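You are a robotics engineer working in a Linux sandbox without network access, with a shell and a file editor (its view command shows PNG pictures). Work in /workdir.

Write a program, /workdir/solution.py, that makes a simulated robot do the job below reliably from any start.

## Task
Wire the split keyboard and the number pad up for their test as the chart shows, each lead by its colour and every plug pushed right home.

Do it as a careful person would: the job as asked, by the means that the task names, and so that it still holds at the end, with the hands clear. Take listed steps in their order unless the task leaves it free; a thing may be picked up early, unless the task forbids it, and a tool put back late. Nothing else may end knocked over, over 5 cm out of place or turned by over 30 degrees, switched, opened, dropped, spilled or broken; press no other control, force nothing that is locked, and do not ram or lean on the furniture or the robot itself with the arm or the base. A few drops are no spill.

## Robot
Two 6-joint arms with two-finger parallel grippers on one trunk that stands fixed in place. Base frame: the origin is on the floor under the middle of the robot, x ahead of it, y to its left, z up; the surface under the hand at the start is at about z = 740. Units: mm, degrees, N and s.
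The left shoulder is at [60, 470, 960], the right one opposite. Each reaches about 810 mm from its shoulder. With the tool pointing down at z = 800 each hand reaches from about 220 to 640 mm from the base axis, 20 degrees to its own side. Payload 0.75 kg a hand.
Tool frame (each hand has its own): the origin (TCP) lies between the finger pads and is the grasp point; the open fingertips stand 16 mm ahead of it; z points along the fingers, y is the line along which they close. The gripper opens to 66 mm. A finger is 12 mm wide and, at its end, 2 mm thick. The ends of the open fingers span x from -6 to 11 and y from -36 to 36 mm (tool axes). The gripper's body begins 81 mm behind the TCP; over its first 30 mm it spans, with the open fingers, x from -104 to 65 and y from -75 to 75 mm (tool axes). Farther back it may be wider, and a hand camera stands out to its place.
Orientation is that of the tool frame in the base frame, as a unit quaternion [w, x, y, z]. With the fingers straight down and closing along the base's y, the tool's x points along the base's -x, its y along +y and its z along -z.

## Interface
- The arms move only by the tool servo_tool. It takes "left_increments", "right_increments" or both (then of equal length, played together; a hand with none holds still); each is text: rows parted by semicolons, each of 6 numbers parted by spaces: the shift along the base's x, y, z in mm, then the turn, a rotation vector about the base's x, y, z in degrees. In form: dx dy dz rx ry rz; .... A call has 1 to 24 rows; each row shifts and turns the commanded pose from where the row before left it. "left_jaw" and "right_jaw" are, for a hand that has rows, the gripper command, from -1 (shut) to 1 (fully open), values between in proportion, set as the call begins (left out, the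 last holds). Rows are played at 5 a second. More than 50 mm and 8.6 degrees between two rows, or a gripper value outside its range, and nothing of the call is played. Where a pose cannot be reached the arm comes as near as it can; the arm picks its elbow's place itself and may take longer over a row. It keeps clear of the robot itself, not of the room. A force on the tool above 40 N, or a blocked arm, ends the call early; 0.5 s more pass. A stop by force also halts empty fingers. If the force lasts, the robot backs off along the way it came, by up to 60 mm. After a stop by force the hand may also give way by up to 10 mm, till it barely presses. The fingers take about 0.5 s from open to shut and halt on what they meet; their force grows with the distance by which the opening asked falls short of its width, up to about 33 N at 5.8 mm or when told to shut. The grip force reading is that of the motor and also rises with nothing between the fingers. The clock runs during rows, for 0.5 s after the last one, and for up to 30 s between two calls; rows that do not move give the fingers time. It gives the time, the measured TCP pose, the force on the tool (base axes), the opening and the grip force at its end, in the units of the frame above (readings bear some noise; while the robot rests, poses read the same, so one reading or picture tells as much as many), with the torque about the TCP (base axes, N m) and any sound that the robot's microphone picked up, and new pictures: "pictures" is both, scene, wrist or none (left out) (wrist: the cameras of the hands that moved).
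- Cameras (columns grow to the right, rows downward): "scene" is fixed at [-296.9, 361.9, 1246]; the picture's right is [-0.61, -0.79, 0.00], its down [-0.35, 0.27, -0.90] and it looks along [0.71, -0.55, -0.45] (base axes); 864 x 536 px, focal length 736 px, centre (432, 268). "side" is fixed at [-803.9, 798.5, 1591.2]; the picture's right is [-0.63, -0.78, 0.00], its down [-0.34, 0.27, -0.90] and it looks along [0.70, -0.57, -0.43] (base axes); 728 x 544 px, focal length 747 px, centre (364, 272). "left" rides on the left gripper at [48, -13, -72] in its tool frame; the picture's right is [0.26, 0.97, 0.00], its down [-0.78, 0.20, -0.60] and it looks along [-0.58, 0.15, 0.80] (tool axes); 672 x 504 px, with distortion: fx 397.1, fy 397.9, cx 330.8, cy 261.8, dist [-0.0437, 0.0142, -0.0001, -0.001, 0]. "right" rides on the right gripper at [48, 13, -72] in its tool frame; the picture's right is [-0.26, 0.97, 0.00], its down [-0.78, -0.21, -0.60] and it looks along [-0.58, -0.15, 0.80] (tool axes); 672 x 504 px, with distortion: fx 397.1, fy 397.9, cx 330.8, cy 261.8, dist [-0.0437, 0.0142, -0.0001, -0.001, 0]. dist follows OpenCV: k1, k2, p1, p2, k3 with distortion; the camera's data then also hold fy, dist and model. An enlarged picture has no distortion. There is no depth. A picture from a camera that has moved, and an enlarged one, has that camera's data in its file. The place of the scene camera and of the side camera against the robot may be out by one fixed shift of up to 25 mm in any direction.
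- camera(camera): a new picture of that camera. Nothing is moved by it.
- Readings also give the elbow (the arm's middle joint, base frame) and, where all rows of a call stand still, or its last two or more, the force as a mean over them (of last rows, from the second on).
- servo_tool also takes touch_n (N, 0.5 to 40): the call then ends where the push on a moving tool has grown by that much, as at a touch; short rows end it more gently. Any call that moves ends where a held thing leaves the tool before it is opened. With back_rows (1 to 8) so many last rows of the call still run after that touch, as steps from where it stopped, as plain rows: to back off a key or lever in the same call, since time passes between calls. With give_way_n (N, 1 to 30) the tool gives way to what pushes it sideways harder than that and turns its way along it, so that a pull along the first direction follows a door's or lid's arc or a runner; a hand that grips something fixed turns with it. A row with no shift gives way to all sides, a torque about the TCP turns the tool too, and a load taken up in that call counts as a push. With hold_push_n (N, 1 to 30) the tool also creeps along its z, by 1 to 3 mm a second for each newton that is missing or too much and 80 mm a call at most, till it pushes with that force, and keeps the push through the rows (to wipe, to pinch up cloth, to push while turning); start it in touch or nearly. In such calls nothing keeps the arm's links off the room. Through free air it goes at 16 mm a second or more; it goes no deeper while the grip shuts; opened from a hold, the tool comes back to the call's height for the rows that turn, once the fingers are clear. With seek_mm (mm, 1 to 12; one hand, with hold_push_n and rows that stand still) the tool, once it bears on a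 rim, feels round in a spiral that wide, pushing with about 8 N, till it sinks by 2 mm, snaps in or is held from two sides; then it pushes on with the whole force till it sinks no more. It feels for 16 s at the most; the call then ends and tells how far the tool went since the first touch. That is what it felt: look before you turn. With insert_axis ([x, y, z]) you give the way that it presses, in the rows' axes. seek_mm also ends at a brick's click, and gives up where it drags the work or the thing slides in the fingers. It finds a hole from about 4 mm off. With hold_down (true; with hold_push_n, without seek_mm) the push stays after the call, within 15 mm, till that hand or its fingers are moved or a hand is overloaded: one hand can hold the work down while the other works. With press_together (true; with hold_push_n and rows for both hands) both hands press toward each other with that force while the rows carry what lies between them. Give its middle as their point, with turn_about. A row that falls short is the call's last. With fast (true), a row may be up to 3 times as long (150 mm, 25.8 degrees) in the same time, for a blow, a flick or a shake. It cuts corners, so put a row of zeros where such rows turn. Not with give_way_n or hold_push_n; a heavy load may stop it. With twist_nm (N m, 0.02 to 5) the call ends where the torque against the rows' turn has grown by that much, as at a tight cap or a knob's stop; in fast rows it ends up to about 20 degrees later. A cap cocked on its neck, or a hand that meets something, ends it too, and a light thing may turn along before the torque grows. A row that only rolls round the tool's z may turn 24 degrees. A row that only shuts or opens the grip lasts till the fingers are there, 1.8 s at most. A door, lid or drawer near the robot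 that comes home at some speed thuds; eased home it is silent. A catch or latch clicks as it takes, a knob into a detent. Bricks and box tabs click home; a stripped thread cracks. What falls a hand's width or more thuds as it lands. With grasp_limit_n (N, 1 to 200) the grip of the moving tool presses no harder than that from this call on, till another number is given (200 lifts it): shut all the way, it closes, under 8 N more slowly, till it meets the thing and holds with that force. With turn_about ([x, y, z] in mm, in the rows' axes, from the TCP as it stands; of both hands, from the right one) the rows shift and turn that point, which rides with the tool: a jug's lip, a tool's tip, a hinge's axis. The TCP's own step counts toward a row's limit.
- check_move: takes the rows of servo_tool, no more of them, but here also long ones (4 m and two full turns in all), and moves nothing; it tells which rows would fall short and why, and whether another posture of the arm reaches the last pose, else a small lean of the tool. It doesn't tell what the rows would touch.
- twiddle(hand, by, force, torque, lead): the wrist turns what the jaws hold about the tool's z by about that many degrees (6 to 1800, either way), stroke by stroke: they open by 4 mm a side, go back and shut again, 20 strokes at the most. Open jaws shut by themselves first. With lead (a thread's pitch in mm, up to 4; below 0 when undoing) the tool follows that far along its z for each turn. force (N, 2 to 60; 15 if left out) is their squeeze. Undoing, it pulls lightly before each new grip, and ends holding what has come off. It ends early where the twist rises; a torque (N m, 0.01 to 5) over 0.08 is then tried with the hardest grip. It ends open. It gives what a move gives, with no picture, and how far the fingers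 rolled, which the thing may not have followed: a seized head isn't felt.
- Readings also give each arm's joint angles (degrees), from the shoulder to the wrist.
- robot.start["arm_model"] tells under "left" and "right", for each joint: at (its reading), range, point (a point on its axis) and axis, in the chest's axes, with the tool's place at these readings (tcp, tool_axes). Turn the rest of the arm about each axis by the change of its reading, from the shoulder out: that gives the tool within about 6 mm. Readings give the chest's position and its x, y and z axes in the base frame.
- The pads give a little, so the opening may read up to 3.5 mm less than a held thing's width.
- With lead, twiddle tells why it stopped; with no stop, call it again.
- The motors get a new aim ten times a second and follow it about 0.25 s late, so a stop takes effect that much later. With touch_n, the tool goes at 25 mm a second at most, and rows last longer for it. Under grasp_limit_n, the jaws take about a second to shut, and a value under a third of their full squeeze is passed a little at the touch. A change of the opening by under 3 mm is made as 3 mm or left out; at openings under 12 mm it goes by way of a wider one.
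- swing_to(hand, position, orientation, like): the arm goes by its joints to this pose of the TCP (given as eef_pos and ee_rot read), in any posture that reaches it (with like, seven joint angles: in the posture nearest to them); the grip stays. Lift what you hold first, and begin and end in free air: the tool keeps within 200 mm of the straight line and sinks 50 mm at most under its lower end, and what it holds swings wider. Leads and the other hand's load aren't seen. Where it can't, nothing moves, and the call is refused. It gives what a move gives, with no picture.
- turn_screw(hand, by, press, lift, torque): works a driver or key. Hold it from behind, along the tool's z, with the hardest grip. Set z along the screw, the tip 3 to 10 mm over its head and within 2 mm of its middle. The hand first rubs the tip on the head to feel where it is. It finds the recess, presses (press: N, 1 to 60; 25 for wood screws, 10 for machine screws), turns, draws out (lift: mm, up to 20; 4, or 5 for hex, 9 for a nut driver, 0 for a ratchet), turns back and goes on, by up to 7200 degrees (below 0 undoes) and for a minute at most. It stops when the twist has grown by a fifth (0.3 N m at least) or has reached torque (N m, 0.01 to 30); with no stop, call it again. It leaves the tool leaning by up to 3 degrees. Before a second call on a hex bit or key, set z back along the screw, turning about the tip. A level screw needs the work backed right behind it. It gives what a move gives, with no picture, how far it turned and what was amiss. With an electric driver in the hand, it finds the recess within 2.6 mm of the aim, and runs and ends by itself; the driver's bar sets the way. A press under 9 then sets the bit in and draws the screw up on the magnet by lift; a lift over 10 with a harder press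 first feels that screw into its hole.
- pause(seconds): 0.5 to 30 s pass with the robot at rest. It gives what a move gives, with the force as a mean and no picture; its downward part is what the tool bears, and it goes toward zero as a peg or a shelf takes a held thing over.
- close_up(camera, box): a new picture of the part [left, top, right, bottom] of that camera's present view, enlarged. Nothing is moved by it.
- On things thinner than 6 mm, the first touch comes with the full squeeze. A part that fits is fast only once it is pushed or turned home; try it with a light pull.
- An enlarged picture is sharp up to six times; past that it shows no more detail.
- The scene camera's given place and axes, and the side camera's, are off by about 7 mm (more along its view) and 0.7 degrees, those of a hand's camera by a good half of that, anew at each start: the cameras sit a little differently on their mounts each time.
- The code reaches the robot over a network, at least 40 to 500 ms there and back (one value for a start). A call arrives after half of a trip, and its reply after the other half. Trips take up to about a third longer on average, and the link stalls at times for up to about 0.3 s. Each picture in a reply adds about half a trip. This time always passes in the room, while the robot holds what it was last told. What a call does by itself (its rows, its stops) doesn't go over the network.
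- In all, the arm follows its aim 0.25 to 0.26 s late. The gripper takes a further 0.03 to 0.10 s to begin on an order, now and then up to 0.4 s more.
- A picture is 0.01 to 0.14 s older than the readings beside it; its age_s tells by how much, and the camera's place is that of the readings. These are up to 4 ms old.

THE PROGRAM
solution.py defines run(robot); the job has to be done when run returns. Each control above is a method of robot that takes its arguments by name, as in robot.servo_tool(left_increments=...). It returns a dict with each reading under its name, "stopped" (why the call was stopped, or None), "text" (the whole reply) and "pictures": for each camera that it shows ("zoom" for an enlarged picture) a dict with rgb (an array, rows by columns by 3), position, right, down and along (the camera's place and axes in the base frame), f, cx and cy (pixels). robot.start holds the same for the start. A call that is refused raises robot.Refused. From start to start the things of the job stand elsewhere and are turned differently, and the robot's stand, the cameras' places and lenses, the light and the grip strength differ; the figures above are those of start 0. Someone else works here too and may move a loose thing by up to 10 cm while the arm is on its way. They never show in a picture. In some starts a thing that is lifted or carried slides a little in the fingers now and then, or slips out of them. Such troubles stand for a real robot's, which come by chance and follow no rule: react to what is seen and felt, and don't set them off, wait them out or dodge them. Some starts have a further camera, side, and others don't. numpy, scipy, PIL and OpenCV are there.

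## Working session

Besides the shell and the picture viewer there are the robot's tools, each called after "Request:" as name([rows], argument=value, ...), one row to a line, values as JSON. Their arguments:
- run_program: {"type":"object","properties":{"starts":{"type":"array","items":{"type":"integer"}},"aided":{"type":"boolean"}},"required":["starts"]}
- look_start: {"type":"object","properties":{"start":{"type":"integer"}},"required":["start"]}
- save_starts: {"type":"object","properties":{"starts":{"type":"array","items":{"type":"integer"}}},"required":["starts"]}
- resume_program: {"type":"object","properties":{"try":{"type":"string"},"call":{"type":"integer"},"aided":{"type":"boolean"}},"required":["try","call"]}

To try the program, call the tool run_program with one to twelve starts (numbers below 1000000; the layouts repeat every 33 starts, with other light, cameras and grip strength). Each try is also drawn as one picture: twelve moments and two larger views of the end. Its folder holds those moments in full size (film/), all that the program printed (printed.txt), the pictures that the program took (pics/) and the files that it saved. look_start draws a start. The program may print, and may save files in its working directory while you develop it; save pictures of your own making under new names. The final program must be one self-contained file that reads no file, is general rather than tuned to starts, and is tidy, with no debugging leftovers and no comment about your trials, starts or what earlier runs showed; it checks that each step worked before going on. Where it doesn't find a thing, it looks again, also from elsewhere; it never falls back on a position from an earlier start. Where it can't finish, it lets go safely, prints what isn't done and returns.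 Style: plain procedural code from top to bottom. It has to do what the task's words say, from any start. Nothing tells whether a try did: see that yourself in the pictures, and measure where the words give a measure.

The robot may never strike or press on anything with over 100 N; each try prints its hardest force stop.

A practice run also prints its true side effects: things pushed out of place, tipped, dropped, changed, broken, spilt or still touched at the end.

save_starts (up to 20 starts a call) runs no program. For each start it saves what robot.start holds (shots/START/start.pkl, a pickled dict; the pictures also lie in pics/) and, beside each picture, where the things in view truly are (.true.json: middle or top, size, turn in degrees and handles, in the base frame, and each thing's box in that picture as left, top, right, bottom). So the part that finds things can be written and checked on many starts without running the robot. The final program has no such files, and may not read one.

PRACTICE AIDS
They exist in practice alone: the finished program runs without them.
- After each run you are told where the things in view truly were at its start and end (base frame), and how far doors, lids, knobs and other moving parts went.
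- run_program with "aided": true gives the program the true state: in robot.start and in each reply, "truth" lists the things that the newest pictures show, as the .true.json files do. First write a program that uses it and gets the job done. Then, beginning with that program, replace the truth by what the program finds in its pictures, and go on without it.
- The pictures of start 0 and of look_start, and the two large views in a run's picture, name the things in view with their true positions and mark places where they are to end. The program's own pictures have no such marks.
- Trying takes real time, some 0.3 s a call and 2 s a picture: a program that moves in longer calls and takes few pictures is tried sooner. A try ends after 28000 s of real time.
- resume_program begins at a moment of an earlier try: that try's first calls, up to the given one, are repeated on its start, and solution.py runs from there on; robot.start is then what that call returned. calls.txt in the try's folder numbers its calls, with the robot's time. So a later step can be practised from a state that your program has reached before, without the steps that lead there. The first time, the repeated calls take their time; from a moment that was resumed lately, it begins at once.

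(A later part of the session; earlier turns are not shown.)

```bash
cd /workdir; sed -n 52,100p dev/table.py; cat dev/job.py
```

```text
    point = (min(point[0], row_line(job, point[1]) - 45), max(point[1], job['arms']['right']['wall'] + 100), 885)
    poses = [backed(hand_pose(point, yaw, tilt), back, 0)
             for tilt, back in ((-15, 5), (0, 15), (15, 45), (30, 90)) for yaw in (0, 45, -45)]
    if not can_reach(job['arms'][side], poses[3]):
        side = 'left' if point[1] > 0 else 'right'
    arm = take_arm(job, side)
    fly(arm, next((pose for pose in poses if can_reach(arm, pose)), poses[-3]), OPEN)
    return arm


def look_down_on(job, socket, point, radius):
    """Looks from above for a socket's plug near a point. Gives the plug, with the clutter around it, or None."""
    arm, mate = over(job, point, socket['side']), mate_of(job, socket)
    view = look(arm)
    spots = spots_near(job, view, socket, point, radius)
    say('down on', socket['colour'], point, radius, [(round(float(s), 2), np.int32(middle_of(p)[:2] - point[:2])) for s, p in spots])  # DEV
    for score, guess in spots[:3]:
        middle = middle_of(guess)
        if mate['filled'] and norm(middle[:2] - mouth_of(mate)[:2, 3]) < 75 and abs((heading(guess) + 90) % 180 - 90) < 20:
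            continue
        if not mate['filled'] and mate['plug'] and norm(middle - middle_of(mate['plug']['pose'])) < 45:
            continue
        if norm(middle[:2] - point[:2]) > 55:
            socket['hints'].append((1 + score, middle, 50))
            continue
        near, kinds = look(arm, middle, 2.5), {socket['kind'], socket['kind'] if mate['filled'] else mate['kind']}
        plug = best_fit(near, socket['colour'], kinds, (guess, guess @ frame(turn([0, 0, np.pi]), 2 * MIDDLE)))
        if plug and plug['kind'] == socket['kind']:
            return {**plug, 'clutter': clutter_around(plug, [near, view]), 'cover': cover_on(near, plug['kind'], plug['pose'])}
    return None


def overview(job, sockets, tilt, y):
    """Looks at a part of the table from high up, and notes for these sockets where their plugs may lie."""
    centre = job['places']['tester'] + (-200, y, 0)
    arm = take_arm(job, 'left' if centre[1] > 0 else 'right')
    fly(arm, hand_pose((max(centre[0], 230), centre[1], 1000), 0, tilt), OPEN)
    view = look(arm)
    for socket in sockets:
        outward = np.sign(mouth_of(socket)[1, 3] - mouth_of(mate_of(job, socket))[1, 3])
        for score, pose in spots_near(job, view, socket, centre + (80, 0, 0), 260)[:4]:
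            beyond = outward * (pose[1, 3] - mouth_of(socket)[1, 3])
            socket['hints'].append((score + np.clip(beyond + 90, -200, 0) / 400, middle_of(pose), 55))
            jot(view, 'points', points=[middle_of(pose)])  # DEV
    say('overview', tilt, y, [[(round(float(h[0]), 2), *np.int32(h[1][:2])) for h in s['hints']] for s in sockets][:1])  # DEV


def find_plug(job, socket):
    """Looks for a socket's free plug: where it was last seen, and then all over the table. Gives the plug, or None."""
from table import *  # DEV

# ---------------------------------------------------------------- plugging in

FEEL = 4.5  # the push with which a pin feels for a mouth


def see_held(arm, plug):
    """Fits the plug in the fingers anew. Gives the enlarged view, or None if the plug isn't there."""
    if not holds(arm, plug):
        return None
    view, held = look(arm, place(arm['pose'], PINCH - (8, 0, 0)), 1.9), plug['held']
    square = frame(turn([0, np.arctan2(held[2, 0], -held[0, 0]), 0]) @ DOWN, held[:3, 3] * (1, 0, 1))
    doubt = np.r_[3, 0.6, 2, np.radians([2, 5, 1.5])]
    pose, quality = fit_plug(view, plug['kind'], plug['colour'], view['hand'] @ square, doubt)
    jot(view, 'plug', kind=plug['kind'], colour=plug['colour'], pose=pose, quality=quality, hidden=True)  # DEV
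    plug['held'] = inverse(view['hand']) @ pose
    say('held', six(plug['held'], frame(DOWN)) * [-1, 1, -1, 1, 1, 1], quality)  # DEV
    return view if quality > 0.4 else None


def pin_tip(plug):
    return plug['held'] @ frame(origin=(PINS[plug['kind']][0], 0, 0))


def hand_for(plug, socket, tip):
    """The hand's pose that holds the plug in line with a socket, its tip at this point from the mouth."""
    return mouth_of(socket) @ frame(turn([np.radians(socket['lean']), 0, 0]), tip) @ inverse(pin_tip(plug))


def tip_at(arm, plug, socket):
    """Where the tip of the held plug is, from the mouth of a socket."""
    return gap(mouth_of(socket), arm['pose'] @ pin_tip(plug))[:3]


def stand_for(arm):
    """Where a plug's tip is held, from a socket, so that the mouth shows between the fingers."""
    return np.array([-18, 0.57 * arm['mount'][1, 3], 0])


def see_both(arm, plug, socket, doubt):
    """Holds the plug before its socket and fits both anew, the face within a doubt of its depth. Tells whether both were seen."""
    for aside in (0, 4, -4):
        go(arm, hand_for(plug, socket, stand_for(arm) + (0, aside, 0)), stride=10)
        view = see_held(arm, plug)
        if view is None:
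            return False
        parts = [place(view['hand'] @ plug['held'], part) for part in plug_parts(plug['kind'])]
        views = [hiding(each, parts, 0.3) for each in (view, look(arm))]
        face, found, shown = fit_face(views, socket['face'], socket['patches'], (6, 3, 1.5, 1), 0.7,
                                      np.r_[doubt, 4, 4, np.radians([0.3] * 3)])
        for v in views: jot(v, 'face', pose=face, centres=[m['centre'] for m, _ in found])  # DEV
        say('face', six(face, socket['face']), shown, len(found), ''.join(m['name'][0] for m, _ in found), max([norm(m[2]) for m in D['misses']]), true(socket['device']))  # DEV
        if len(found) > 2 or shows_mouth(socket, found):
            socket['face'] = face
            return True
    return False


def touch_face(arm, plug, socket):
    """Touches the face with the pin, beside the mouth, and corrects its depth along the camera's line of sight."""
    sight = mouth_of(socket)[:3, 3] - (arm['pose'] @ arm['mount'])[:3, 3]
    beside = np.array([0, np.sign(stand_for(arm)[1]) * (8 + MOUTHS[plug['kind']][1] / 2), 0])
    go(arm, hand_for(plug, socket, beside + (2, 0, 0)), stride=6, free=False)
    go(arm, hand_for(plug, socket, beside + (tip_at(arm, plug, socket)[0] + 0.6, 0, 0)), push=(FEEL, 0, 0), stride=4, free=False)
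    tip = tip_at(arm, plug, socket)
    say('touch', tip, tip - beside, arm['force'])  # DEV
    socket['face'] = moved(socket['face'], sight / sight[0] * tip[0])


def enter(arm, plug, socket):
    """Feels the pin into the mouth with a light push, from one place after another. Tells whether it went in."""
    for spot in np.array([(0, 0, 0.4), (0, 0, 1.4), (0, 0, -0.6), (0, 1.1, 0.7), (0, -1.1, 0.1)]):
        settle(arm, hand_for(plug, socket, spot - (2.5, 0, 0)), (1.3, 0.6, 0.6), 3, pin_tip(plug)[:3, 3], stride=6)
        say('ready', spot, tip_at(arm, plug, socket))  # DEV
        go(arm, hand_for(plug, socket, spot + (0.7, 0, 0)), stride=3, free=False)
        drift = np.zeros(3)
        for step in range(6):
            tip = tip_at(arm, plug, socket)
            say('feel', step, tip, arm['force'])  # DEV
            if tip[0] > (1.4 if step < 3 else 0.5) or arm['snapped']:
                return True
            if step < 5:
                drift += 0.3 * np.clip(tip - spot, -2, 2) * (0, 1, 1)
                go(arm, hand_for(plug, socket, spot - drift + (0.6, 0, 0)), push=(FEEL * (tip[0] > -1.2 or step > 0), 0, 0), free=False)
    return False


def push_home(arm, plug, socket):
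    """Pushes the plug in along its axis, harder and harder, rocks it if it sticks, and pushes once more when it has snapped."""
    length, force, tip = PINS[plug['kind']][0], 5, tip_at(arm, plug, socket)
    axis = (tip - np.clip(tip, -1.2, 1.2)) * (0, 1, 1)
    rocks = [(0, 0, 0), (0, 0, 2), (0, 0, -2), (0, 2, 0), (0, -2, 0)]
    for _ in range(25):
        home, ahead = arm['snapped'], np.clip(length - 1 - tip[0], 1, 6 if force < 10 else 1)
        stopped = go(arm, hand_for(plug, socket, axis + rocks[0] + (tip[0] + ahead, 0, 0)), push=(force, 0, 0), stride=5, free=False)['stopped']
        before, tip = tip, tip_at(arm, plug, socket)
        say('push', force, rocks[0], tip, arm['snapped'], arm['force'], 'STOPPED' if stopped else '')  # DEV
        if not arm['snapped'] and (tip[0] < before[0] + 2.5 or tip[0] > length - 2):
            if force < 26 and len(rocks) == 5 and not stopped:
                force += 7
            else:
                force = max(5, force - 4 * bool(stopped))
                rocks.pop(0)
        if home or not rocks or not holds(arm, plug) or (force > 19 and tip[0] < 1.8):
            break


def insert(arm, plug, socket):
    """Brings the held plug to its socket and pushes it in. Tells whether it is in, home or not."""
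    arm['snapped'] = False
    view = see_held(arm, plug)
    if view is None or is_covered(cover_on(view, plug['kind'], view['hand'] @ plug['held']), plug['grip']['behind']):
        return False
    start, hand = arm['pose'], moved(hand_for(plug, socket, stand_for(arm)), (-12, 0, 12))
    go(arm, moved(start, (min(0, hand[0, 3] - 28 - start[0, 3]), 0, 0)), moved(hand, (-28, 0, CARRY - hand[2, 3])), hand, stride=25)
    say('carried', arm['pose'][:3, 3] - hand[:3, 3])  # DEV
    if norm(arm['pose'][:3, 3] - hand[:3, 3]) > 22 or not see_both(arm, plug, socket, 3):
        return False
    for _ in range(3):
        touch_face(arm, plug, socket)
        if not see_both(arm, plug, socket, 0.1):
            return False
        if enter(arm, plug, socket):
            push_home(arm, plug, socket)
        tip = tip_at(arm, plug, socket)
        say('TRY', plug['kind'], socket['device'], arm['side'], socket['tilt'], 'home', arm['snapped'], tip)  # DEV
        if not arm['snapped']: look(arm, place(arm['pose'], PINCH - (8, 0, 0)), 1.9); say('true', true(socket['device']), true(plug['colour'] + ' ' + plug['kind'] + ' plug'))  # DEV
        if arm['snapped'] or tip[0] > PINS[plug['kind']][0] / 2 + 1:
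            return True
        inside = arm['pose']
        go(arm, hand_for(plug, socket, tip * (0, 1, 1) - (4, 0, 0)), stride=6, free=False)
        if not see_both(arm, plug, socket, 3):
            if tip[0] > 2:  # the pin sticks, and the keyboard has come along
                go(arm, inside, stride=6, push=(8, 0, 0), free=False)
            return tip[0] > 2
    return False


def push_again(arm, socket):
    """Takes hold of a plug that stands out of its socket and pushes it home. Tells whether it got hold of it."""
    kind, hand = socket['kind'], hand_pose((0, 0, 0), 0, socket['tilt'])
    plug = {'kind': kind, 'colour': socket['colour'], 'grip': {'behind': HOLD, 'width': BODIES[kind][0]},
            'held': inverse(moved(hand, (-HOLD, 0, -1) - place(hand, PINCH)))}
    hand = hand_for(plug, socket, (PINS[kind][0] - socket['out'], 0, 0))
    settle(arm, backed(hand, 0, 20), 1.5, 2, opening=BODIES[kind][0] + 13)
    settle(arm, hand, 1, 2, stride=6)
    play(arm, [arm['aim']] * 4, 0)
    arm['snapped'], held = False, see_held(arm, plug) is not None
    if held:
        push_home(arm, plug, socket)
    say('PUSH AGAIN', socket['out'], held, arm['snapped'])  # DEV
    let_go(arm, BODIES[kind][0])
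    return held


# ---------------------------------------------------------------- the job

CHART = [('black', 'tester', 'POWER'), ('black', 'supply', 'OUT'),  # the two ends of each lead, the left one first
         ('white', 'tester', 'MIC'), ('white', 'microphone', 'OUT'),
         ('yellow', 'number pad', 'USB'), ('yellow', 'tester', 'PAD'),
         ('blue', 'left half', 'USB'), ('blue', 'tester', 'KEYS'),
         ('red', 'right half', 'LINK'), ('red', 'left half', 'LINK')]


def working_order(job, sockets):
    """The sockets in the order to serve them in.

    A lead that is in lies over those that are not, and a plug that was carried across it would wind its lead round it.
    So the leads go in from right to left, and a right plug that lies beyond one of them is first drawn through under it.
    """
    def push(socket):
        outward = np.sign(mouth_of(socket)[1, 3] - mouth_of(mate_of(job, socket))[1, 3])
        return outward * (socket['plug']['pose'][1, 3] - mouth_of(socket)[1, 3]) if socket['plug'] else np.inf

    order = []
    for left, right in zip(sockets[::2], sockets[1::2]):
        y = mouth_of(right)[1, 3]
        last = max((mouth_of(socket)[1, 3] for socket in order if mouth_of(socket)[1, 3] < y), default=-np.inf)
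        if push(right) > y - last - 15:
            left['draw'] = min(y + 15, last + 75) + LEADS[left['colour']]
        order += [left, right] if left['draw'] is not None else sorted((left, right), key=push)
    say('ORDER', [(s['colour'], s['device'], s['draw'] and round(s['draw'])) for s in order])  # DEV
    return order


def check_socket(job, socket):
    """Looks at a socket and notes whether a plug is in it, how far that stands out and whether it is home. Tells whether it was seen.

    A plug is home if it was pushed home and has not come out since by more than the socket's 'limit'.
    """
    seen = face_again(take_arm(job, socket['side']), socket)
    if seen is None and survey(job, socket):
        seen = face_again(job['arms'][socket['side']], socket)
    if seen is None:
        return False
    view, empty = seen
    out = None if empty else gap_at(socket, view)
    say('OUT', out, socket['limit'])  # DEV
    if out is None:
        socket['filled'] = socket['home'] = socket['home'] and not empty
    else:
        socket.update(filled=True, out=out, home=socket['home'] and out < socket['limit'], limit=min(socket['limit'], out + 0.9))
    return True


def fetch(job, socket):
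    """Finds a socket's plug, frees it if need be, and takes it up with the hand that serves the socket. Gives the plug, or None."""
    missed, swept = [], []
    for _ in range(9):
        plug = find_plug(job, socket)
        if plug is None:
            return None
        say('PLUG', plug['colour'], plug['kind'], six(plug['pose']), socket['device'], 'room', row_line(job, plug['pose'][1, 3]) - middle_of(plug['pose'])[0])  # DEV
        grip = min((make_grip(plug, behind, socket['tilt']) for behind in (HOLD, 13, 21)), key=lambda grip: round(grip['squeeze'] / 3))
        if not missed and grip['squeeze'] < 14 and can_draw(socket) and can_take(job, socket['side'], plug['kind'], plug['pose'], grip):
            if pick_up(job, socket['side'], socket, grip):
                if socket['draw'] is not None:
                    draw_along(job, job['arms'][socket['side']], socket)
                return plug
            missed.append(grip['behind'])
        elif len(missed) > 3 or not move_plug(job, socket, missed):
            sweep(job, socket, sweep_spot(job, plug, swept))
            missed.clear()
    return None


def plug_in(job, socket):
    """Sees to it that a socket has its plug home. Tells whether anything had to be done."""
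    for attempt in range(5):
        if not check_socket(job, socket) or socket['home'] or attempt == 4:
            return attempt > 0
        socket['limit'] = 1.2
        if socket['filled']:
            socket['home'] = push_again(job['arms'][socket['side']], socket)
            continue
        arm, plug = job['arms'][socket['side']], fetch(job, socket)
        if plug is None:
            return True
        socket['filled'], socket['home'] = insert(arm, plug, socket), arm['snapped']
        if socket['filled'] or not holds(arm, plug):
            let_go(arm, plug['grip']['width'])
        else:
            go(arm, backed(arm['pose'], 15, 0), backed(arm['pose'], 40, CARRY - arm['pose'][2, 3]), stride=15)
            put_down(arm, plug, next(free_places(job, socket), plug['pose']))
            if 'screws' in FACES[socket['device']]:
                push_to_rail(job, socket['device'])


def prepare(job):
    """Finds the devices, their sockets and the plugs. Gives the sockets that can be served, in the order to serve them in."""
    for arm in job['arms'].values():
        calibrate(arm)
    if not find_row(job):
        return []
    for device in FACES:
        if 'screws' in FACES[device]:
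            push_to_rail(job, device)
        for socket in sorted(job['sockets'], key=lambda socket: socket['across']):
            if socket['device'] == device:
                survey(job, socket)
    sockets = [socket for socket in job['sockets'] if 'face' in socket and 'face' in mate_of(job, socket)]
    for stand in STANDS[4::-1]:
        overview(job, sockets, *stand)
    for socket in sorted(sockets, key=lambda socket: -max(socket['hints'], key=lambda hint: hint[0], default=(0, (0, 0)))[1][1]):
        find_plug(job, socket)
    return working_order(job, sockets)


def wire_up(job, order):
    """Goes through the sockets, and again as long as any of them needed work: a plug may have been pulled out meanwhile."""
    for _ in range(4):
        busy = False
        for socket in order:
            if job.get('at') not in (None, (socket['colour'], socket['device'])): continue  # DEV
            job['at'] = (socket['colour'], socket['device']); checkpoint(socket['colour'] + ' ' + socket['device'], job); job['at'] = None  # DEV
            busy |= plug_in(job, socket)
            say('RESULT', socket['colour'], socket['device'], socket['home'])  # DEV
            if D['calls'] > 1500: return  # DEV
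        if not busy:
            return


def run(robot):
    robot = Spy(robot)  # DEV
    job = {'arms': {side: make_arm(robot, side) for side in PARK}, 'chance': np.random.default_rng(0), 'sockets': []}
    for colour, device, label in CHART:
        kind, across = FACES[device]['sockets'][label]
        job['sockets'].append({'colour': colour, 'device': device, 'label': label, 'kind': kind, 'across': across,
                               'filled': False, 'home': False, 'limit': 0, 'plug': None, 'hints': [], 'draw': None, 'moves': 0})
    job = restore(robot) or job  # DEV
    try:
        job['order'] = prepare(job) if 'order' not in job else job['order']  # DEV
        wire_up(job, wanted(job['order']))  # DEV-ALT wire_up(job, prepare(job))
    except robot.Refused as refusal:
        print('Stopped, as the robot refused a call:', refusal)
        for arm in job['arms'].values():
            if arm['pose'][2, 3] < CARRY + 10:
                let_go(arm, 16)
    for side, arm in job['arms'].items():
        fly(arm, hand_pose(PARK[side]), OPEN)
    for socket in job['sockets']:
        if not socket['home']:
            print('Not done: the %(colour)s lead is not in the %(label)s socket of the %(device)s.' % socket)
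```

```bash
cd /workdir; cat dev/fingers.py dev/devices.py; sed -n 1,130p dev/faces.py
```

```text
from plugs import *  # DEV

# ---------------------------------------------------------------- the fingers, in the tool frame

TOE, HEEL = np.array([-2.1, 0, 15.7]), np.array([7.6, 0, 16])  # the corners of a fingertip, far from the camera and near it
PINCH = np.array([2.75, 0, 11.5])  # where the axis of a held plug passes between the fingertips
FINGER = np.array([TOE, HEEL, (-2.1, 2.1, 15.7), (7.6, 2.1, 16), (-9, 1.9, -4), (11.9, 10.2, -4), (-19.5, 4.8, -34),
                   (16, 3.4, -24), (16.2, 18.3, -24), (-28, 7, -58), (20, 7, -50), (22, 36, -58)])  # y counts from its pad


def both_fingers(points, width):
    return [(points + (0, width / 2, 0)) * (1, side, 1) for side in (1, -1)]


def fit_mount(view, width):
    """The camera's true place on the hand, from the outline of the fingertips in a view given in the tool frame, and a quality."""
    near, far = both_fingers(FINGER[[[4, 0], [0, 1], [3, 5]]], width)
    lines = np.vstack([near, far[:, ::-1]])
    points = (lines[:, :1] + np.diff(lines, axis=1) * np.linspace(0.1, 0.9, 12)[:, None]).reshape(-1, 3)
    along = np.diff(pixels(view, lines), axis=1)[:, 0]
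    outs = np.repeat(along[:, ::-1] * [1, -1] / norm(along, axis=1)[:, None], 12, 0)
    local = place(inverse(view['pose']), points)
    shifts = np.mgrid[-11:11.1:0.8, -11:11.1:0.8, -18:18.1:2].reshape(3, -1).T
    spots = pixels(view, place(view['pose'], local + shifts[:, None]))
    light = np.log(view['soft'].mean(2) + 8)
    contrast = np.clip(sample(light, spots + 3 * outs) - sample(light, spots - 3 * outs), -0.2, 0.2).mean(1)
    step = np.r_[shifts[contrast.argmax()], 0, 0, 0]

    def seen(step):
        return pixels(view, place(view['pose'] @ nudge(step), local))

    def misses(step):
        return (((seen(step) - edges) * outs).sum(1) * sharp * 4 / reach)[:, None]

    for reach in (6, 4, 3):
        edges, sharp, _ = find_edges(view, 'black', seen(step), outs, np.zeros(len(outs), bool), reach)
        step = solve(misses, step, np.r_[4, 4, 6, np.radians([0.3] * 3)], 2)
    return view['pose'] @ inverse(nudge(step)), np.mean(sharp * (abs(misses(step)[:, 0]) < 1))
from motion import *  # DEV

# ---------------------------------------------------------------- the devices

ROW = {'right half': (-8, 452, 0), 'left half': (0, 305, 0), 'number pad': (-8, 178, 0),
       'tester': (0, 0, 0), 'microphone': (0, -167, 0), 'supply': (0, -270, 0)}  # roughly where the faces stand, from the tester's
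BENCH = np.array([(-250, -420), (0, 580)])  # the corners of the table before the devices, likewise; a wall stands along its right end
SOCKET_HEIGHT = 780.0
PARK = {'left': (280, 330, 1000), 'right': (280, -470, 1000)}
CARRY = 825.0  # a height of the hand at which it clears the leads and the plugs that are in


def fly(arm, target, opening=None):
    """Takes the empty hand to a pose in free air, over all that lies between."""
    start = arm['pose']
    level = max(900.0, min(start[2, 3], target[2, 3]))
    near = norm(start[:2, 3] - target[:2, 3]) < 110 and abs(heading(start) - heading(target)) < 30
    over = [moved(pose, (0, max(0, arm['wall'] + 140 - pose[1, 3]), max(0, level - pose[2, 3]))) for pose in (start, target)]
    return go(arm, *[pose for pose, end in zip(over, (start, target)) if not near and norm(pose - end) > 5], target, opening=opening)


def take_arm(job, side):
    """Gives the arm of this side, with the other one out of its way."""
    other = job['arms']['right' if side == 'left' else 'left']
    if norm(other['pose'][:3, 3] - PARK[other['side']]) > 30:
        fly(other, hand_pose(PARK[other['side']]))
    return job['arms'][side]


def calibrate(arm):
    """Finds where the camera sits on the hand, from the fingertips in the mean of some pictures of the table."""
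    pictures = []
    for step in range(6):
        x, y, z = PARK[arm['side']]
        fly(arm, hand_pose((x + 20 * step, y - np.sign(y) * 50 * step, z - 20), 0, -15), OPEN)
        pictures.append(look(arm)['soft'])
        if step > 0:
            mount, quality = fit_mount({**arm['view'], 'soft': np.mean(pictures, 0), 'pose': arm['stated mount']}, arm['width'])
            say('mount', arm['side'], six(mount, arm['stated mount']), quality)  # DEV
            if quality > 0.93 - 0.06 * step:
                arm['mount'] = mount
                return


def viewpoint(point, tilt):
    """The hand's pose for a look at a point of a face, such that the fingers hide only what is above it."""
    return hand_pose(point + (-30 - tilt, 0, 110 - tilt), 0, tilt)


def serving(job, point, leans=(0,)):
    """The arm, tilt and lean for work on a point near the faces: an arm that is stretched out, or a straight wrist, is hard to steer."""
    def merit(choice):
        side, tilt, lean = choice
        poses = (hand_pose(point + (-45, 0, 10), 0, tilt + 9, lean), hand_pose(point + (-20, 0, 10), 0, tilt, lean), viewpoint(point, tilt))
        postures = [posture(job['arms'][side], pose) for pose in poses]
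        if any(joints is None for joints in postures):
            return -200 - tilt - abs(lean) - abs(point[1] - PARK[side][1])
        bend, room = np.degrees([min(joints[2] for joints in postures), wrist_room(postures[0])])
        return min(bend, 70) + min(room, 3) - 0.4 * tilt - 0.2 * abs(lean) + 8 * (side == 'left')

    return max(itertools.product(PARK, (20, 25, 30), leans), key=merit)


def find_row(job):
    """Finds the tester, and from it roughly where the other devices stand. Tells whether it was found."""
    arm = take_arm(job, 'right')
    for x, y in itertools.product((280, 350, 220), (-260, -330, -190)):
        fly(arm, hand_pose((x, y, 920), 0, 10), OPEN)
        face, quality = seek_face(look(arm), face_marks('tester'), frame(origin=(x + 200, y, SOCKET_HEIGHT)), (110, 70, 40))
        say('tester', six(face), quality)  # DEV
        job['places'] = {'tester': arm['pose'][:3, 3] - place(inverse(face), arm['pose'][:3, 3])}
        if quality > 0.5 and find_face(job, arm, 'tester', 0, 20):
            job['places'] = {device: job['places']['tester'] + shift for device, shift in ROW.items()}
            arm['wall'] = job['places']['tester'][1] + BENCH[0][1]
            return True
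    return False


def find_face(job, arm, device, across, tilt):
    """Looks at a device from before a point of its face. Gives the view from there and the face's pose, or None."""
    marks = face_marks(device)
    for back, spread in (((0, 0, 0), (35, 35, 25)), ((-70, 0, 40), (90, 110, 40)), ((-40, 50, 20), (80, 80, 30))):
        for _ in range(3):
            guess = frame(origin=job['places'][device])
            fly(arm, viewpoint(place(guess, on_face(across, 0)) + back, tilt), OPEN)
            view = look_square(arm, guess[0, 3] + 100)
            face, quality = seek_face(view, marks, guess, spread)
            say('survey', device, six(face), quality)  # DEV
            jot(view, 'face', pose=face, centres=[m['centre'] for m in marks])  # DEV
            if quality < 0.55:
                break
            job['places'][device] = face[:3, 3]
            if not any(back) and norm(face[:3, 3] - guess[:3, 3]) < 22:
                return view, face
            back, spread = (0, 0, 0), (20, 20, 20)
    return None


def push_to_rail(job, device):
    """Slides a keyboard back against the rail of its tray, which is to take the push on its plugs."""
    side, tilt, _ = serving(job, job['places'][device])
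    arm, tilt = take_arm(job, side), max(tilt, 25)
    if find_face(job, arm, device, 0, tilt) is None:
        return
    hand, force = hand_pose((0, 0, 0), 0, tilt), 7
    hand = moved(hand, job['places'][device] + (0, 0, 3) - place(hand, TOE))
    go(arm, moved(hand, (-25, 0, 10)), moved(hand, (-12, 0, 0)), opening=44)
    go(arm, hand, stride=6, free=False)
    slid = arm['pose'][0, 3] - hand[0, 3]
    for _ in range(20):
        lift = (force > 15) * force / 4  # its front feet may hang over the edge of the tray
        stopped = go(arm, moved(hand, (slid + 2, 0, 0)), stride=6, push=(force, 0, lift), free=False)['stopped']
        last, slid = slid, arm['pose'][0, 3] - hand[0, 3]
        say('rail', force, arm['pose'][:3, 3] - hand[:3, 3])  # DEV
        force = force + 4 if slid < last + 2 else min(force, 11)
        if stopped or force > (23 if job['places'][device][0] + slid < job['places']['tester'][0] - 8 else 15):
            break
    say('pushed', device, slid, arm['pose'][:3, 3] - hand[:3, 3])  # DEV
    job['places'][device] = job['places'][device] + (slid, 0, 0)
    go(arm, moved(hand, (slid - 12, 0, 0)), moved(hand, (slid - 50, 0, 70)))


def mouth_of(socket):
    return moved(socket['face'], on_face(socket['across'], 0))


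def shows_mouth(socket, found):
    return any(norm(mark['centre'] - on_face(socket['across'], 0)) < 1 for mark, _ in found)


def survey(job, socket):
    """Looks at a socket with the empty hand that is to serve it, and notes its pose and the look of the face around it."""
    device, marks = socket['device'], face_marks(socket['device'])
    leans = (0,) if 'usb' in socket['kind'] else (0, -6, 6, -12, 12, -18, 18)
    side, tilt, lean = serving(job, job['places'][device] + on_face(socket['across'], 0), leans)
    arm = take_arm(job, side)
    seen = find_face(job, arm, device, socket['across'], tilt)
    if seen is None:
        return False
    view, face = seen
    views = [look(arm, place(face, on_face(socket['across'], 0)), 2.3), view]
    face = fit_face(views, face, marks, (2, 1.5, 1), 0.55, np.r_[10, 10, 10, np.radians([0.7, 0.5, 3])], frame(origin=face[:3, 3]))[0]
    socket.update(side=side, tilt=tilt, lean=lean, face=face, patches=face_patches(views, face, marks))
    say('socket', device, socket['label'], side, tilt, lean, six(socket['face']), len(socket['patches']), ' '.join('%s%.1f' % (m[0][0], norm(m[2])) for m in D['misses']), true(device))  # DEV
    for v in views: jot(v, 'face', pose=face, centres=[m['centre'] for m in marks])  # DEV
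    return True


def face_again(arm, socket):
    """Looks at a surveyed socket and fits its face anew. Gives the enlarged view and whether the mouth is seen empty, or None."""
    fly(arm, viewpoint(mouth_of(socket)[:3, 3], socket['tilt']), OPEN)
    views, expected = [look(arm, mouth_of(socket)[:3, 3], 2.3), look(arm)], level_frame(socket['face'])
    start = vote(views[1], expected, socket['patches'], (15, 15), 3)[0]
    face, found, shown = fit_face(views, start, socket['patches'], (4, 1.5, 1), 0.7, np.r_[8, 5, 5, np.radians([0.7, 0.5, 2])], expected)
    say('again', socket['device'], socket['label'], six(face, socket['face']), len(found), shown, true(socket['device']))  # DEV
    for v in views: jot(v, 'face', pose=face, centres=[m['centre'] for m, _ in found])  # DEV
    if len(found) < max(3, 0.3 * shown):
        return None
    socket['face'] = face
    return views[0], shows_mouth(socket, found)


def gap_at(socket, view):
    """How far the plug in a socket stands out, where the line of sight to it meets the socket's height, or None if none is seen."""
    mouth, length = mouth_of(socket), PINS[socket['kind']][0]
    fits = [fit_plug(view, socket['kind'], socket['colour'], mouth @ frame(origin=(-out, 0, 0)),
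                     np.r_[4, np.r_[0.3, 0.3, np.radians([0.5, 1, 1])] * (1 + 2 * out / length)])
            for out in np.arange(0, length, 3)]
    pose, quality = max(fits, key=lambda fit: fit[1] * (norm(gap(mouth, fit[0])[1:3]) < 2.5))
    jot(view, 'plug', kind=socket['kind'], colour=socket['colour'], pose=pose, quality=quality)  # DEV
    say('gap', socket['kind'], six(pose, mouth), quality, [(round(float(q), 2), six(p, mouth)[:3].round(1)) for p, q in fits[:3]])  # DEV
    shoulder, eye = (place(inverse(mouth), each[:3, 3]) for each in (pose, view['pose']))
    return shoulder[2] * eye[0] / eye[2] - shoulder[0] if quality > 0.35 and norm(shoulder[1:]) < 2.5 else None
"""Wires the split keyboard and the number pad up for their test, as the chart shows.

All seeing is done with the hands' cameras. Lengths are in millimetres; a pose is a 4 x 4 matrix in the base frame.
"""
import itertools

import cv2
import numpy as np
from numpy.linalg import inv as inverse, norm
from PIL import Image, ImageDraw, ImageFont
from scipy.spatial.transform import Rotation
import sys; sys.path.insert(0, '/workdir/dev'); from hooks import *  # DEV

# ---------------------------------------------------------------- geometry and pictures


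def turn(vector):
    return Rotation.from_rotvec(vector).as_matrix()


def turn_vector(matrix):
    return Rotation.from_matrix(matrix).as_rotvec()


def frame(axes=np.eye(3), origin=(0, 0, 0)):
    pose = np.eye(4)
    pose[:3, :3], pose[:3, 3] = axes, origin
    return pose


def nudge(step):
    """A small change of pose, from a shift and a rotation vector."""
    return frame(turn(step[3:]), step[:3])


def gap(start, end):
    """The step of the nudge that takes one frame to the other."""
    change = inverse(start) @ end
    return np.r_[change[:3, 3], turn_vector(change[:3, :3])]


def place(pose, points):
    return np.asarray(points, float) @ pose[:3, :3].T + pose[:3, 3]


def moved(pose, shift):
    return frame(pose[:3, :3], pose[:3, 3] + shift)


def heading(pose):
    """The turn of a hand or a plug about the vertical, in degrees."""
    return np.degrees(np.arctan2(-pose[0, 1], pose[1, 1]))


def solve(misses, step, doubt, rounds=4):
    """Robust least squares: misses gives rows of errors in units of their noise; step is expected within doubt of zero."""
    for _ in range(rounds):
        now = misses(step)
        slope = np.stack([(misses(step + 1e-3 * unit) - now).ravel() * 1e3 for unit in np.diag(doubt)], 1)
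        change = np.zeros(len(step))
        for width in (8, 4, 2):
            left = now + (slope @ change).reshape(now.shape)
            weighted = slope.T * np.repeat(1 / (1 + (left ** 2).sum(1) / width ** 2), now.shape[1])
            change = -np.linalg.solve(weighted @ slope + np.eye(len(step)), weighted @ now.ravel() + step / doubt)
        step = step + change * doubt
    return step


def make_view(picture):
    """A picture with its camera's data; 'clear' is 1 where nothing on the hand hides the view."""
    rgb = picture['rgb'].astype(np.float32)
    axes = np.array([picture['right'], picture['down'], picture['along']]).T
    return {'rgb': rgb, 'soft': cv2.GaussianBlur(rgb, (0, 0), 1.0), 'grey': rgb.mean(axis=2),
            'clear': np.ones(rgb.shape[:2], np.float32),
            'pose': frame(Rotation.from_matrix(axes).as_matrix(), picture['position']),
            'focal': np.array([picture['f'], picture.get('fy', picture['f'])]),
            'centre': np.array([picture['cx'], picture['cy']]),
            'dist': np.array(picture.get('dist', np.zeros(5)), float)}


def pixels(view, points):
    local = place(inverse(view['pose']), points)
    flat = np.clip(local[..., :2] / np.maximum(local[..., 2:], 1.0), -2, 2)
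    x, y = flat[..., 0], flat[..., 1]
    k1, k2, p1, p2, k3 = view['dist']
    r2 = x * x + y * y
    radial = 1 + r2 * (k1 + r2 * (k2 + r2 * k3))
    bent = np.stack([x * radial + 2 * p1 * x * y + p2 * (r2 + 2 * x * x),
                     y * radial + p1 * (r2 + 2 * y * y) + 2 * p2 * x * y], -1)
    return bent * view['focal'] + view['centre']


def sample(image, spots):
    return cv2.remap(image, spots.astype(np.float32), None, cv2.INTER_LINEAR)


def hiding(view, solids, margin):
    """The view, less what these convex solids hide; the margin is in millimetres at the fingertips."""
    hidden = np.zeros(view['clear'].shape, np.uint8)
    for corners in solids:
        cv2.fillConvexPoly(hidden, cv2.convexHull(np.int32(np.round(pixels(view, corners)))), 1)
    size = 2 * int(margin * view['focal'][0] / 95) + 1
    return {**view, 'clear': view['clear'] * (cv2.dilate(hidden, np.ones((size, size))) == 0)}


def straight_edges(view, far):
    """The long straight edges over the table up to x = far: the normals of their planes through the camera, and their lengths."""
    grey = np.uint8(np.clip(view['grey'] * 120 / np.median(view['grey']), 0, 255))
    ends = cv2.createLineSegmentDetector().detect(grey)[0].reshape(-1, 2, 2)
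    flat = cv2.undistortPoints(((ends - view['centre']) / view['focal']).reshape(-1, 1, 2), np.eye(3), view['dist'])
    rays = np.dstack([flat.reshape(-1, 2, 2), np.ones((len(ends), 2))]) @ view['pose'][:3, :3].T
    eye, middles, lengths = view['pose'][:3, 3], rays.mean(1), norm(ends[:, 0] - ends[:, 1], axis=1)
    keep = (lengths > 25) & (middles[:, 0] * (eye[2] - 800) < middles[:, 2] * (eye[0] - far))
    keep &= sample(cv2.erode(view['clear'], np.ones((7, 7))), ends.mean(1)[:, None])[:, 0] > 0.99
    normals = np.cross(rays[keep, 0], rays[keep, 1])
    return normals / norm(normals, axis=1)[:, None], lengths[keep]


# ---------------------------------------------------------------- the faces of the devices
# A face's frame: origin in its middle, level with the sockets; x into the device, z up.
# Sockets: kind and place across. Words: place across and down, width, height. Screws and plate: half their width.

MOUTHS = {'small jack': (4.7, 4.7), 'large jack': (7.6, 7.6), 'power': (6.7, 6.7),
          'narrow usb': (9.6, 3.7), 'wide usb': (13.2, 5.7)}
FACES = {
    'right half': {'sockets': {'LINK': ('small jack', 35)}, 'screws': 55,
                   'words': [('LINK', 20.05, -0.22, 13.8, 4.5)]},
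    'left half': {'sockets': {'LINK': ('small jack', -35), 'USB': ('narrow usb', 35)}, 'screws': 55,
                  'words': [('LINK', -19.7, -0.22, 13.8, 4.5), ('USB', 20.1, -0.22, 13.6, 4.6)]},
    'number pad': {'sockets': {'USB': ('narrow usb', 10)}, 'screws': 41,
```

```bash
cd /workdir; sed -n 130,290p dev/faces.py; cat dev/edit.py; cat dev/log.sh; cat dev/hooks.py
```

```text
    'number pad': {'sockets': {'USB': ('narrow usb', 10)}, 'screws': 41,
                   'words': [('USB', -5.15, -0.22, 13.6, 4.6)]},
    'tester': {'sockets': {'PAD': ('wide usb', -72), 'KEYS': ('wide usb', -24),
                           'MIC': ('large jack', 24), 'POWER': ('power', 72)}, 'plate': 96,
               'words': [('PAD', -71.8, -15.3, 21.4, 7.6), ('KEYS', -23.9, -15.3, 28.7, 7.8),
                         ('MIC', 23.9, -15.3, 19.1, 7.8), ('POWER', 71.9, -15.2, 32.2, 6.2),
                         ('KEY', -50.4, 25, 23.9, 8.3), ('MATRIX', -12, 25, 44.9, 8.3), ('TESTER', 38.5, 25, 48, 8.3)]},
    'microphone': {'sockets': {'OUT': ('large jack', 0)}, 'plate': 28.05,
                   'words': [('OUT', 0.05, -15.3, 23, 7.8), ('MICROPHONE', -0.2, 25.05, 49.9, 5.4)]},
    'supply': {'sockets': {'OUT': ('power', 0)}, 'plate': 31,
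               'words': [('OUT', 0.05, -15.3, 23, 7.8), ('SUPPLY', -8, 25.2, 37.5, 6.8)]},
}
FINE = 6.0  # pixels a millimetre, in pictures of a face


def on_face(across, down, depth=0.0):
    return np.array([depth, -across, -down], float)


def face_marks(device):
    """What there is to know a face by: for each mark its name, its centre, its look and how exactly it can be placed."""
    face, marks = FACES[device], []

    def add(name, centre, ink, error):
        look = -cv2.GaussianBlur(ink.astype(np.float32), (0, 0), 0.25 * FINE)
        marks.append({'name': name, 'centre': centre, 'look': look, 'error': error})

    def canvas(width, height):
        return np.meshgrid(*[np.arange(-int(size * FINE / 2), int(size * FINE / 2) + 1) / FINE for size in (width, height)])

    def soft(inside):
        return np.clip(inside * FINE + 0.5, 0, 1)

    def oval(width, height, margin):
        u, v = canvas(width + 2 * margin, height + 2 * margin)
        return soft((1 - np.hypot(2 * u / width, 2 * v / height)) * height / 2)

    for text, across, down, width, height in face['words']:
        sheet = Image.new('L', (90 * len(text), 130))
        ImageDraw.Draw(sheet).text((10, 10), text, 255, ImageFont.load_default(80), stroke_width=2)
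        size = (int(width * FINE / 2) * 2 + 1, int(height * FINE / 2) * 2 + 1)
        ink = np.array(sheet.crop(sheet.getbbox()).resize(size, Image.BOX)) / 255
        add('word', on_face(across, down), np.pad(ink, int(1.5 * FINE)), 0.2)
    for kind, across in face['sockets'].values():
        width, height = MOUTHS[kind]
        u, v = canvas(width + 4, height + 4)
        slot = soft(width / 2 - abs(u)) * soft(height / 2 - abs(v))
        add('mouth', on_face(across, 0), slot if 'usb' in kind else oval(width, height, 2), 0.06)
    if 'screws' in face:
        for side in (-1, 1):
            add('screw', on_face(side * face['screws'], -11.65, 5), oval(4.5, 3.5, 1.3), 0.15)
    else:
        u, v = canvas(8, 8)
        for side, (level, end) in itertools.product((-1, 1), ((-24.1, -1), (33.65, 1))):
            add('corner', on_face(side * (face['plate'] - 2), level), 1 - soft(2 - side * u) * soft(2 - end * v), 0.1)
    return marks


def flatten(view, layer, face, centre, half_size, density=FINE):
    """A layer of the view as it falls on a plane parallel to the face, around a centre."""
    u, v = np.meshgrid(*[np.arange(-half, half + 1) / density for half in half_size])
    return sample(view[layer], pixels(view, place(face, centre + np.stack([0 * u, -u, -v], -1))))


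def half_size_of(mark):
    return np.array(mark['look'].shape[::-1]) // 2


def view_of(views, face, mark):
    """The first of the views that shows the mark, or None."""
    return next((view for view in views
                 if flatten(view, 'clear', face, mark['centre'], half_size_of(mark) // 3, FINE / 3).mean() > 0.9), None)


def likeness(view, face, mark, reach, density=FINE):
    """How like the mark the picture is, for each shift within reach."""
    half = np.ceil(half_size_of(mark) * density / FINE).astype(int)
    look = cv2.resize(mark['look'], tuple(2 * half + 1), interpolation=cv2.INTER_AREA)
    seen = flatten(view, 'grey', face, mark['centre'], half + np.round(np.array(reach) * density).astype(int), density)
    contrast = cv2.matchTemplate(seen, look - look.mean(), cv2.TM_CCORR) / (look.std() * look.size)
    return cv2.matchTemplate(seen, look, cv2.TM_CCOEFF_NORMED) * np.clip(contrast / 3, 0, 1)


def peak(score):
    """Where a map of scores is highest, counted from its middle, and how high."""
    row, column = np.unravel_index(np.argmax(score), score.shape)
    at = np.array([column, row], float)
    for axis, line in enumerate((score[row], score[:, column])):
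        i = int(at[axis])
        if 0 < i < len(line) - 1:
            at[axis] += 0.5 * (line[i - 1] - line[i + 1]) / (line[i - 1] - 2 * line[i] + line[i + 1] - 1e-9)
    return at - np.array(score.shape[::-1]) // 2, score[row, column]


def vote(view, face, marks, reach, density=1.5):
    """The face, slid in its plane to where most of its marks are seen, and how strongly they agree."""
    slack = np.ones((3, 3))
    total = sum(cv2.dilate(np.clip(likeness(view, face, mark, reach, density) - 0.3, 0, 1) ** 2, slack) * mark['look'].size ** 0.25
                for mark in marks)
    shift, score = peak(cv2.blur(total, slack.shape))
    return face @ frame(origin=on_face(*shift / density)), score


def fit_face(views, face, marks, reaches, least, doubt, prior=None):
    """The face's pose from its marks, in views from one place; also the marks that agree, with their scores, and how many are in view."""
    prior = face if prior is None else prior
    eye = views[0]['pose'][:3, 3]
    for reach in reaches:
        shown = [(mark, view) for mark in marks if (view := view_of(views, face, mark))]
        found = [(mark, *peak(likeness(view, face, mark, (reach, reach)))) for mark, view in shown]
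        found = [(mark, shift / FINE, score) for mark, shift, score in found if score > least]
        if not found:
            return face, [], len(shown)
        centres = np.array([mark['centre'] for mark, _, _ in found])
        errors = np.array([[mark['error'] * max(1, reach)] for mark, _, _ in found])
        seen = place(face, [mark['centre'] + on_face(*shift) for mark, shift, _ in found])

        def misses(step):
            back = inverse(prior @ nudge(step))
            start, rays = place(back, eye), (seen - eye) @ back[:3, :3].T
            return (centres - start - rays * (centres[:, :1] - start[0]) / rays[:, :1])[:, 1:]

        step = solve(lambda step: misses(step) / errors, gap(prior, face), doubt)
        face = prior @ nudge(step)
    D['misses'] = [(m['name'], m['centre'], miss, s) for (m, _, s), miss in zip(found, misses(step))]  # DEV
    return face, [(mark, score) for (mark, _, score), miss in zip(found, misses(step)) if norm(miss) < 0.7], len(shown)


def seek_face(view, marks, guess, spread):
    """Searches for a face within a spread (depth, across, down) of a guess. Gives its pose and a quality from 0 to 1."""
    ray = guess[:3, 3] - view['pose'][:3, 3]
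    steps = int(np.ceil(spread[0] / ray[0] / 0.07))
    tried = [vote(view, moved(guess, ray * (np.exp(0.07 * step) - 1)) @ frame(turn([roll, 0, 0])), marks, spread[1:])
             for step in range(-steps, steps + 1) for roll in np.radians([-6, -3, 0, 3, 6])]
    fits = []
    for face, _ in sorted(tried, key=lambda trial: -trial[1])[:4]:
        face, found, shown = fit_face([view], face, marks, (3, 2, 5, 1), 0.55, np.r_[20, 20, 20, np.radians([1, 1, 4])], frame(origin=face[:3, 3]))
        fits.append((face, sum(score for _, score in found) / max(shown, 3.5, 0.5 * len(marks))))
    return max(fits, key=lambda fit: fit[1])


def face_patches(views, face, marks):
    """The marks as small pieces of the picture of a face, to know it again by when the fingers hide most of it."""
    patches = []
    for mark in marks:
        wide, high = half_size_of(mark)
        pieces = max(1, round(wide / (3.5 * FINE))) if mark['name'] == 'word' else 1
        for piece in range(pieces):
            patch = {**mark, 'centre': mark['centre'] + on_face((2 * piece + 1 - pieces) * wide / pieces / FINE, 0),
                     'look': mark['look'][:, :2 * (wide // pieces) + 1]}
            view = view_of(views, face, patch)
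            seen = flatten(view, 'grey', face, patch['centre'], half_size_of(patch)) if view else np.zeros(1)
            if seen.std() > 2 and seen.min() > 0:
                patches.append({**patch, 'look': seen, 'error': min(mark['error'], 0.1)})
            elif pieces == 1:
                patches.append({**mark, 'error': 0.2})
    return patches
import re
def sub(name, old, new, count=1):
    p=f'/workdir/dev/{name}.py'; s=open(p).read()
    assert s.count(old)>=1, (name, old[:60])
    assert count!=1 or s.count(old)==1, (name, old[:60], s.count(old))
    open(p,'w').write(s.replace(old,new))
def func(name, fn, new):
    p=f'/workdir/dev/{name}.py'; s=open(p).read()
    start=s.index('\ndef %s('%fn)+1
    m=re.compile(r'\n\n\n|\n*\Z').search(s,start)
    s=s[:start]+new.strip('\n')+s[m.start():] if new else s[:start]+s[m.end():]
    open(p,'w').write(s)
#!/bin/bash
# log.sh RUN_START [pattern]: the main lines of a try
f=/workdir/runs/${1/_/_start}/out.txt
grep -v '^    #' $f | grep -E "${2:-^(ORDER|PLUG|PICK|MOVE|SWEEP|DRAW|TRY|PUSH|OUT|gripped|BACK|RESULT|CHECKP)}" | sed -E 's/np\.(float64|int32)//g; s/array//g; s/, dtype=int32//g; s/  +/ /g; s/(\.[0-9])[0-9]+ /\1 /g' | tr -d "'" | sed -E 's/behind: |tilt: |lean: |turned: |width: |opening: |aside: |squeeze: //g' | cut -c1-${3:-150}
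"""Development hooks: logging, picture keeping, checkpoints."""
import sys, os, time, pickle, cv2, numpy as np
np.set_printoptions(precision=2, suppress=True, linewidth=200)
D = {'calls': 0, 'views': 0, 'out': None, 't0': time.time(), 'truth': {}, 'moves': []}
def say(*a):
    if D['out'] is None: D['out'] = open('out.txt', 'w', buffering=1)
    print(*[('%.2f' % x if isinstance(x, (float, np.floating)) else x) for x in a], file=D['out'])
def six(T, ref=None):
    from scipy.spatial.transform import Rotation
    if ref is not None: T = np.linalg.inv(ref) @ T
    return np.r_[T[:3, 3], np.degrees(Rotation.from_matrix(T[:3, :3]).as_rotvec())]
def trace_move(arm, reply, options, rows):
    extra = [l for l in reply['text'].split('\n') if not l.startswith(('time', 'left_', 'right_', 'chest', 'left joints', 'right joints'))]
    extra = [l[:330] for l in extra if not l.startswith('stops so far')]; opt = {k: v for k, v in options.items() if 'increments' not in k and 'jaw' not in k}
    say('    #%d %s' % (D['calls'], arm['side'][0]), rows, 'at', arm['pose'][:3, 3], 'aim', arm['aim'][:3, 3] - arm['pose'][:3, 3], 'F', np.round(arm['force']), 'w', arm['width'], opt or '', *extra, 't%.0f/%.0f' % (reply['time'], time.time() - D['t0']))
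    D['moves'].append((D['calls'], arm['side'], arm['pose'], arm['aim'], arm['joints'], arm['force']))
def trace_view(arm, view):
    os.makedirs('v', exist_ok=True)
    n = view['n'] = D['calls']
    cv2.imwrite('v/%04d.png' % n, view['rgb'][:, :, ::-1].astype(np.uint8), [cv2.IMWRITE_PNG_COMPRESSION, 1])
    meta = {k: v for k, v in view.items() if k not in ('rgb', 'soft', 'grey', 'clear')}
    meta.update(side=arm['side'], width=arm['width'], joints=arm['joints'], truth=D.get('last truth'))
    pickle.dump(meta, open('v/%04d.pkl' % n, 'wb'))
def jot(view, tag, **data):
    with open('marks.pkl', 'ab') as f: pickle.dump((view.get('n'), tag, data), f)
class Spy:
    def __init__(s, robot): s.robot = robot; s.start = robot.start; s.Refused = robot.Refused
    def __getattr__(s, name):
        if name.startswith('__'): raise AttributeError(name)
        f = getattr(s.robot, name)
        def call(**k):
            D['calls'] += 1
            r = f(**k)
            if r.get('truth'): D['last truth'] = r['truth']
            return r
        return call
    def __reduce__(s): return (int, (0,))
def checkpoint(name, state):
    pickle.dump((state, D['calls']), open('cp_%04d_%s.pkl' % (D['calls'], name.replace(' ', '_')), 'wb'))
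    say('CHECKPOINT', D['calls'], name)
def restore(robot):
    """If this is a resumed try, the checkpoint whose readings match."""
    import glob
    if robot.start['time'] < 1: return None
    want = open('/workdir/tmp/resume.txt').read().split()
    start = os.getcwd().split('_start')[-1]
    path = [p for p in want if '_start%s/' % start in p][0]
    state, D['calls'] = pickle.load(open(path, 'rb'))
    for arm in state['arms'].values(): arm['robot'] = robot
    say('RESUMED', path)
    return state
def true(name):
    t = [x for x in (D.get('last truth') or []) if all(w in x['name'] for w in name.split())]
    return 'T' + ' '.join('%s/%s/%s' % (np.round(x.get('centre', x.get('top')), 1).tolist(), x.get('yaw'), x.get('tilt', '')) for x in t[:2]) if t else ''
def wanted(order):
    only = open('/workdir/tmp/only.txt').read().split()
    return [s for s in order if not only or any(w in s['device'] for w in only)]

def trace_go(arm, before, joints, change, push, free, reply):
    import motion
    aim = motion.joints_for(arm, arm['aim'], arm['joints'])[0]
    with open('moves.pkl', 'ab') as f:
        pickle.dump(dict(n=D['calls'], side=arm['side'], before=before, want=joints, change=change, got=arm['joints'], aim=aim, push=push, free=free,
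                         stopped=reply['stopped'], sag=arm['drift'], offsets=arm['offsets'], slack=arm['slack'], pose=arm['pose'], force=arm['force'], width=arm['width'],
                         torque=reply[arm['side'] + '_ft_torque']), f)
```

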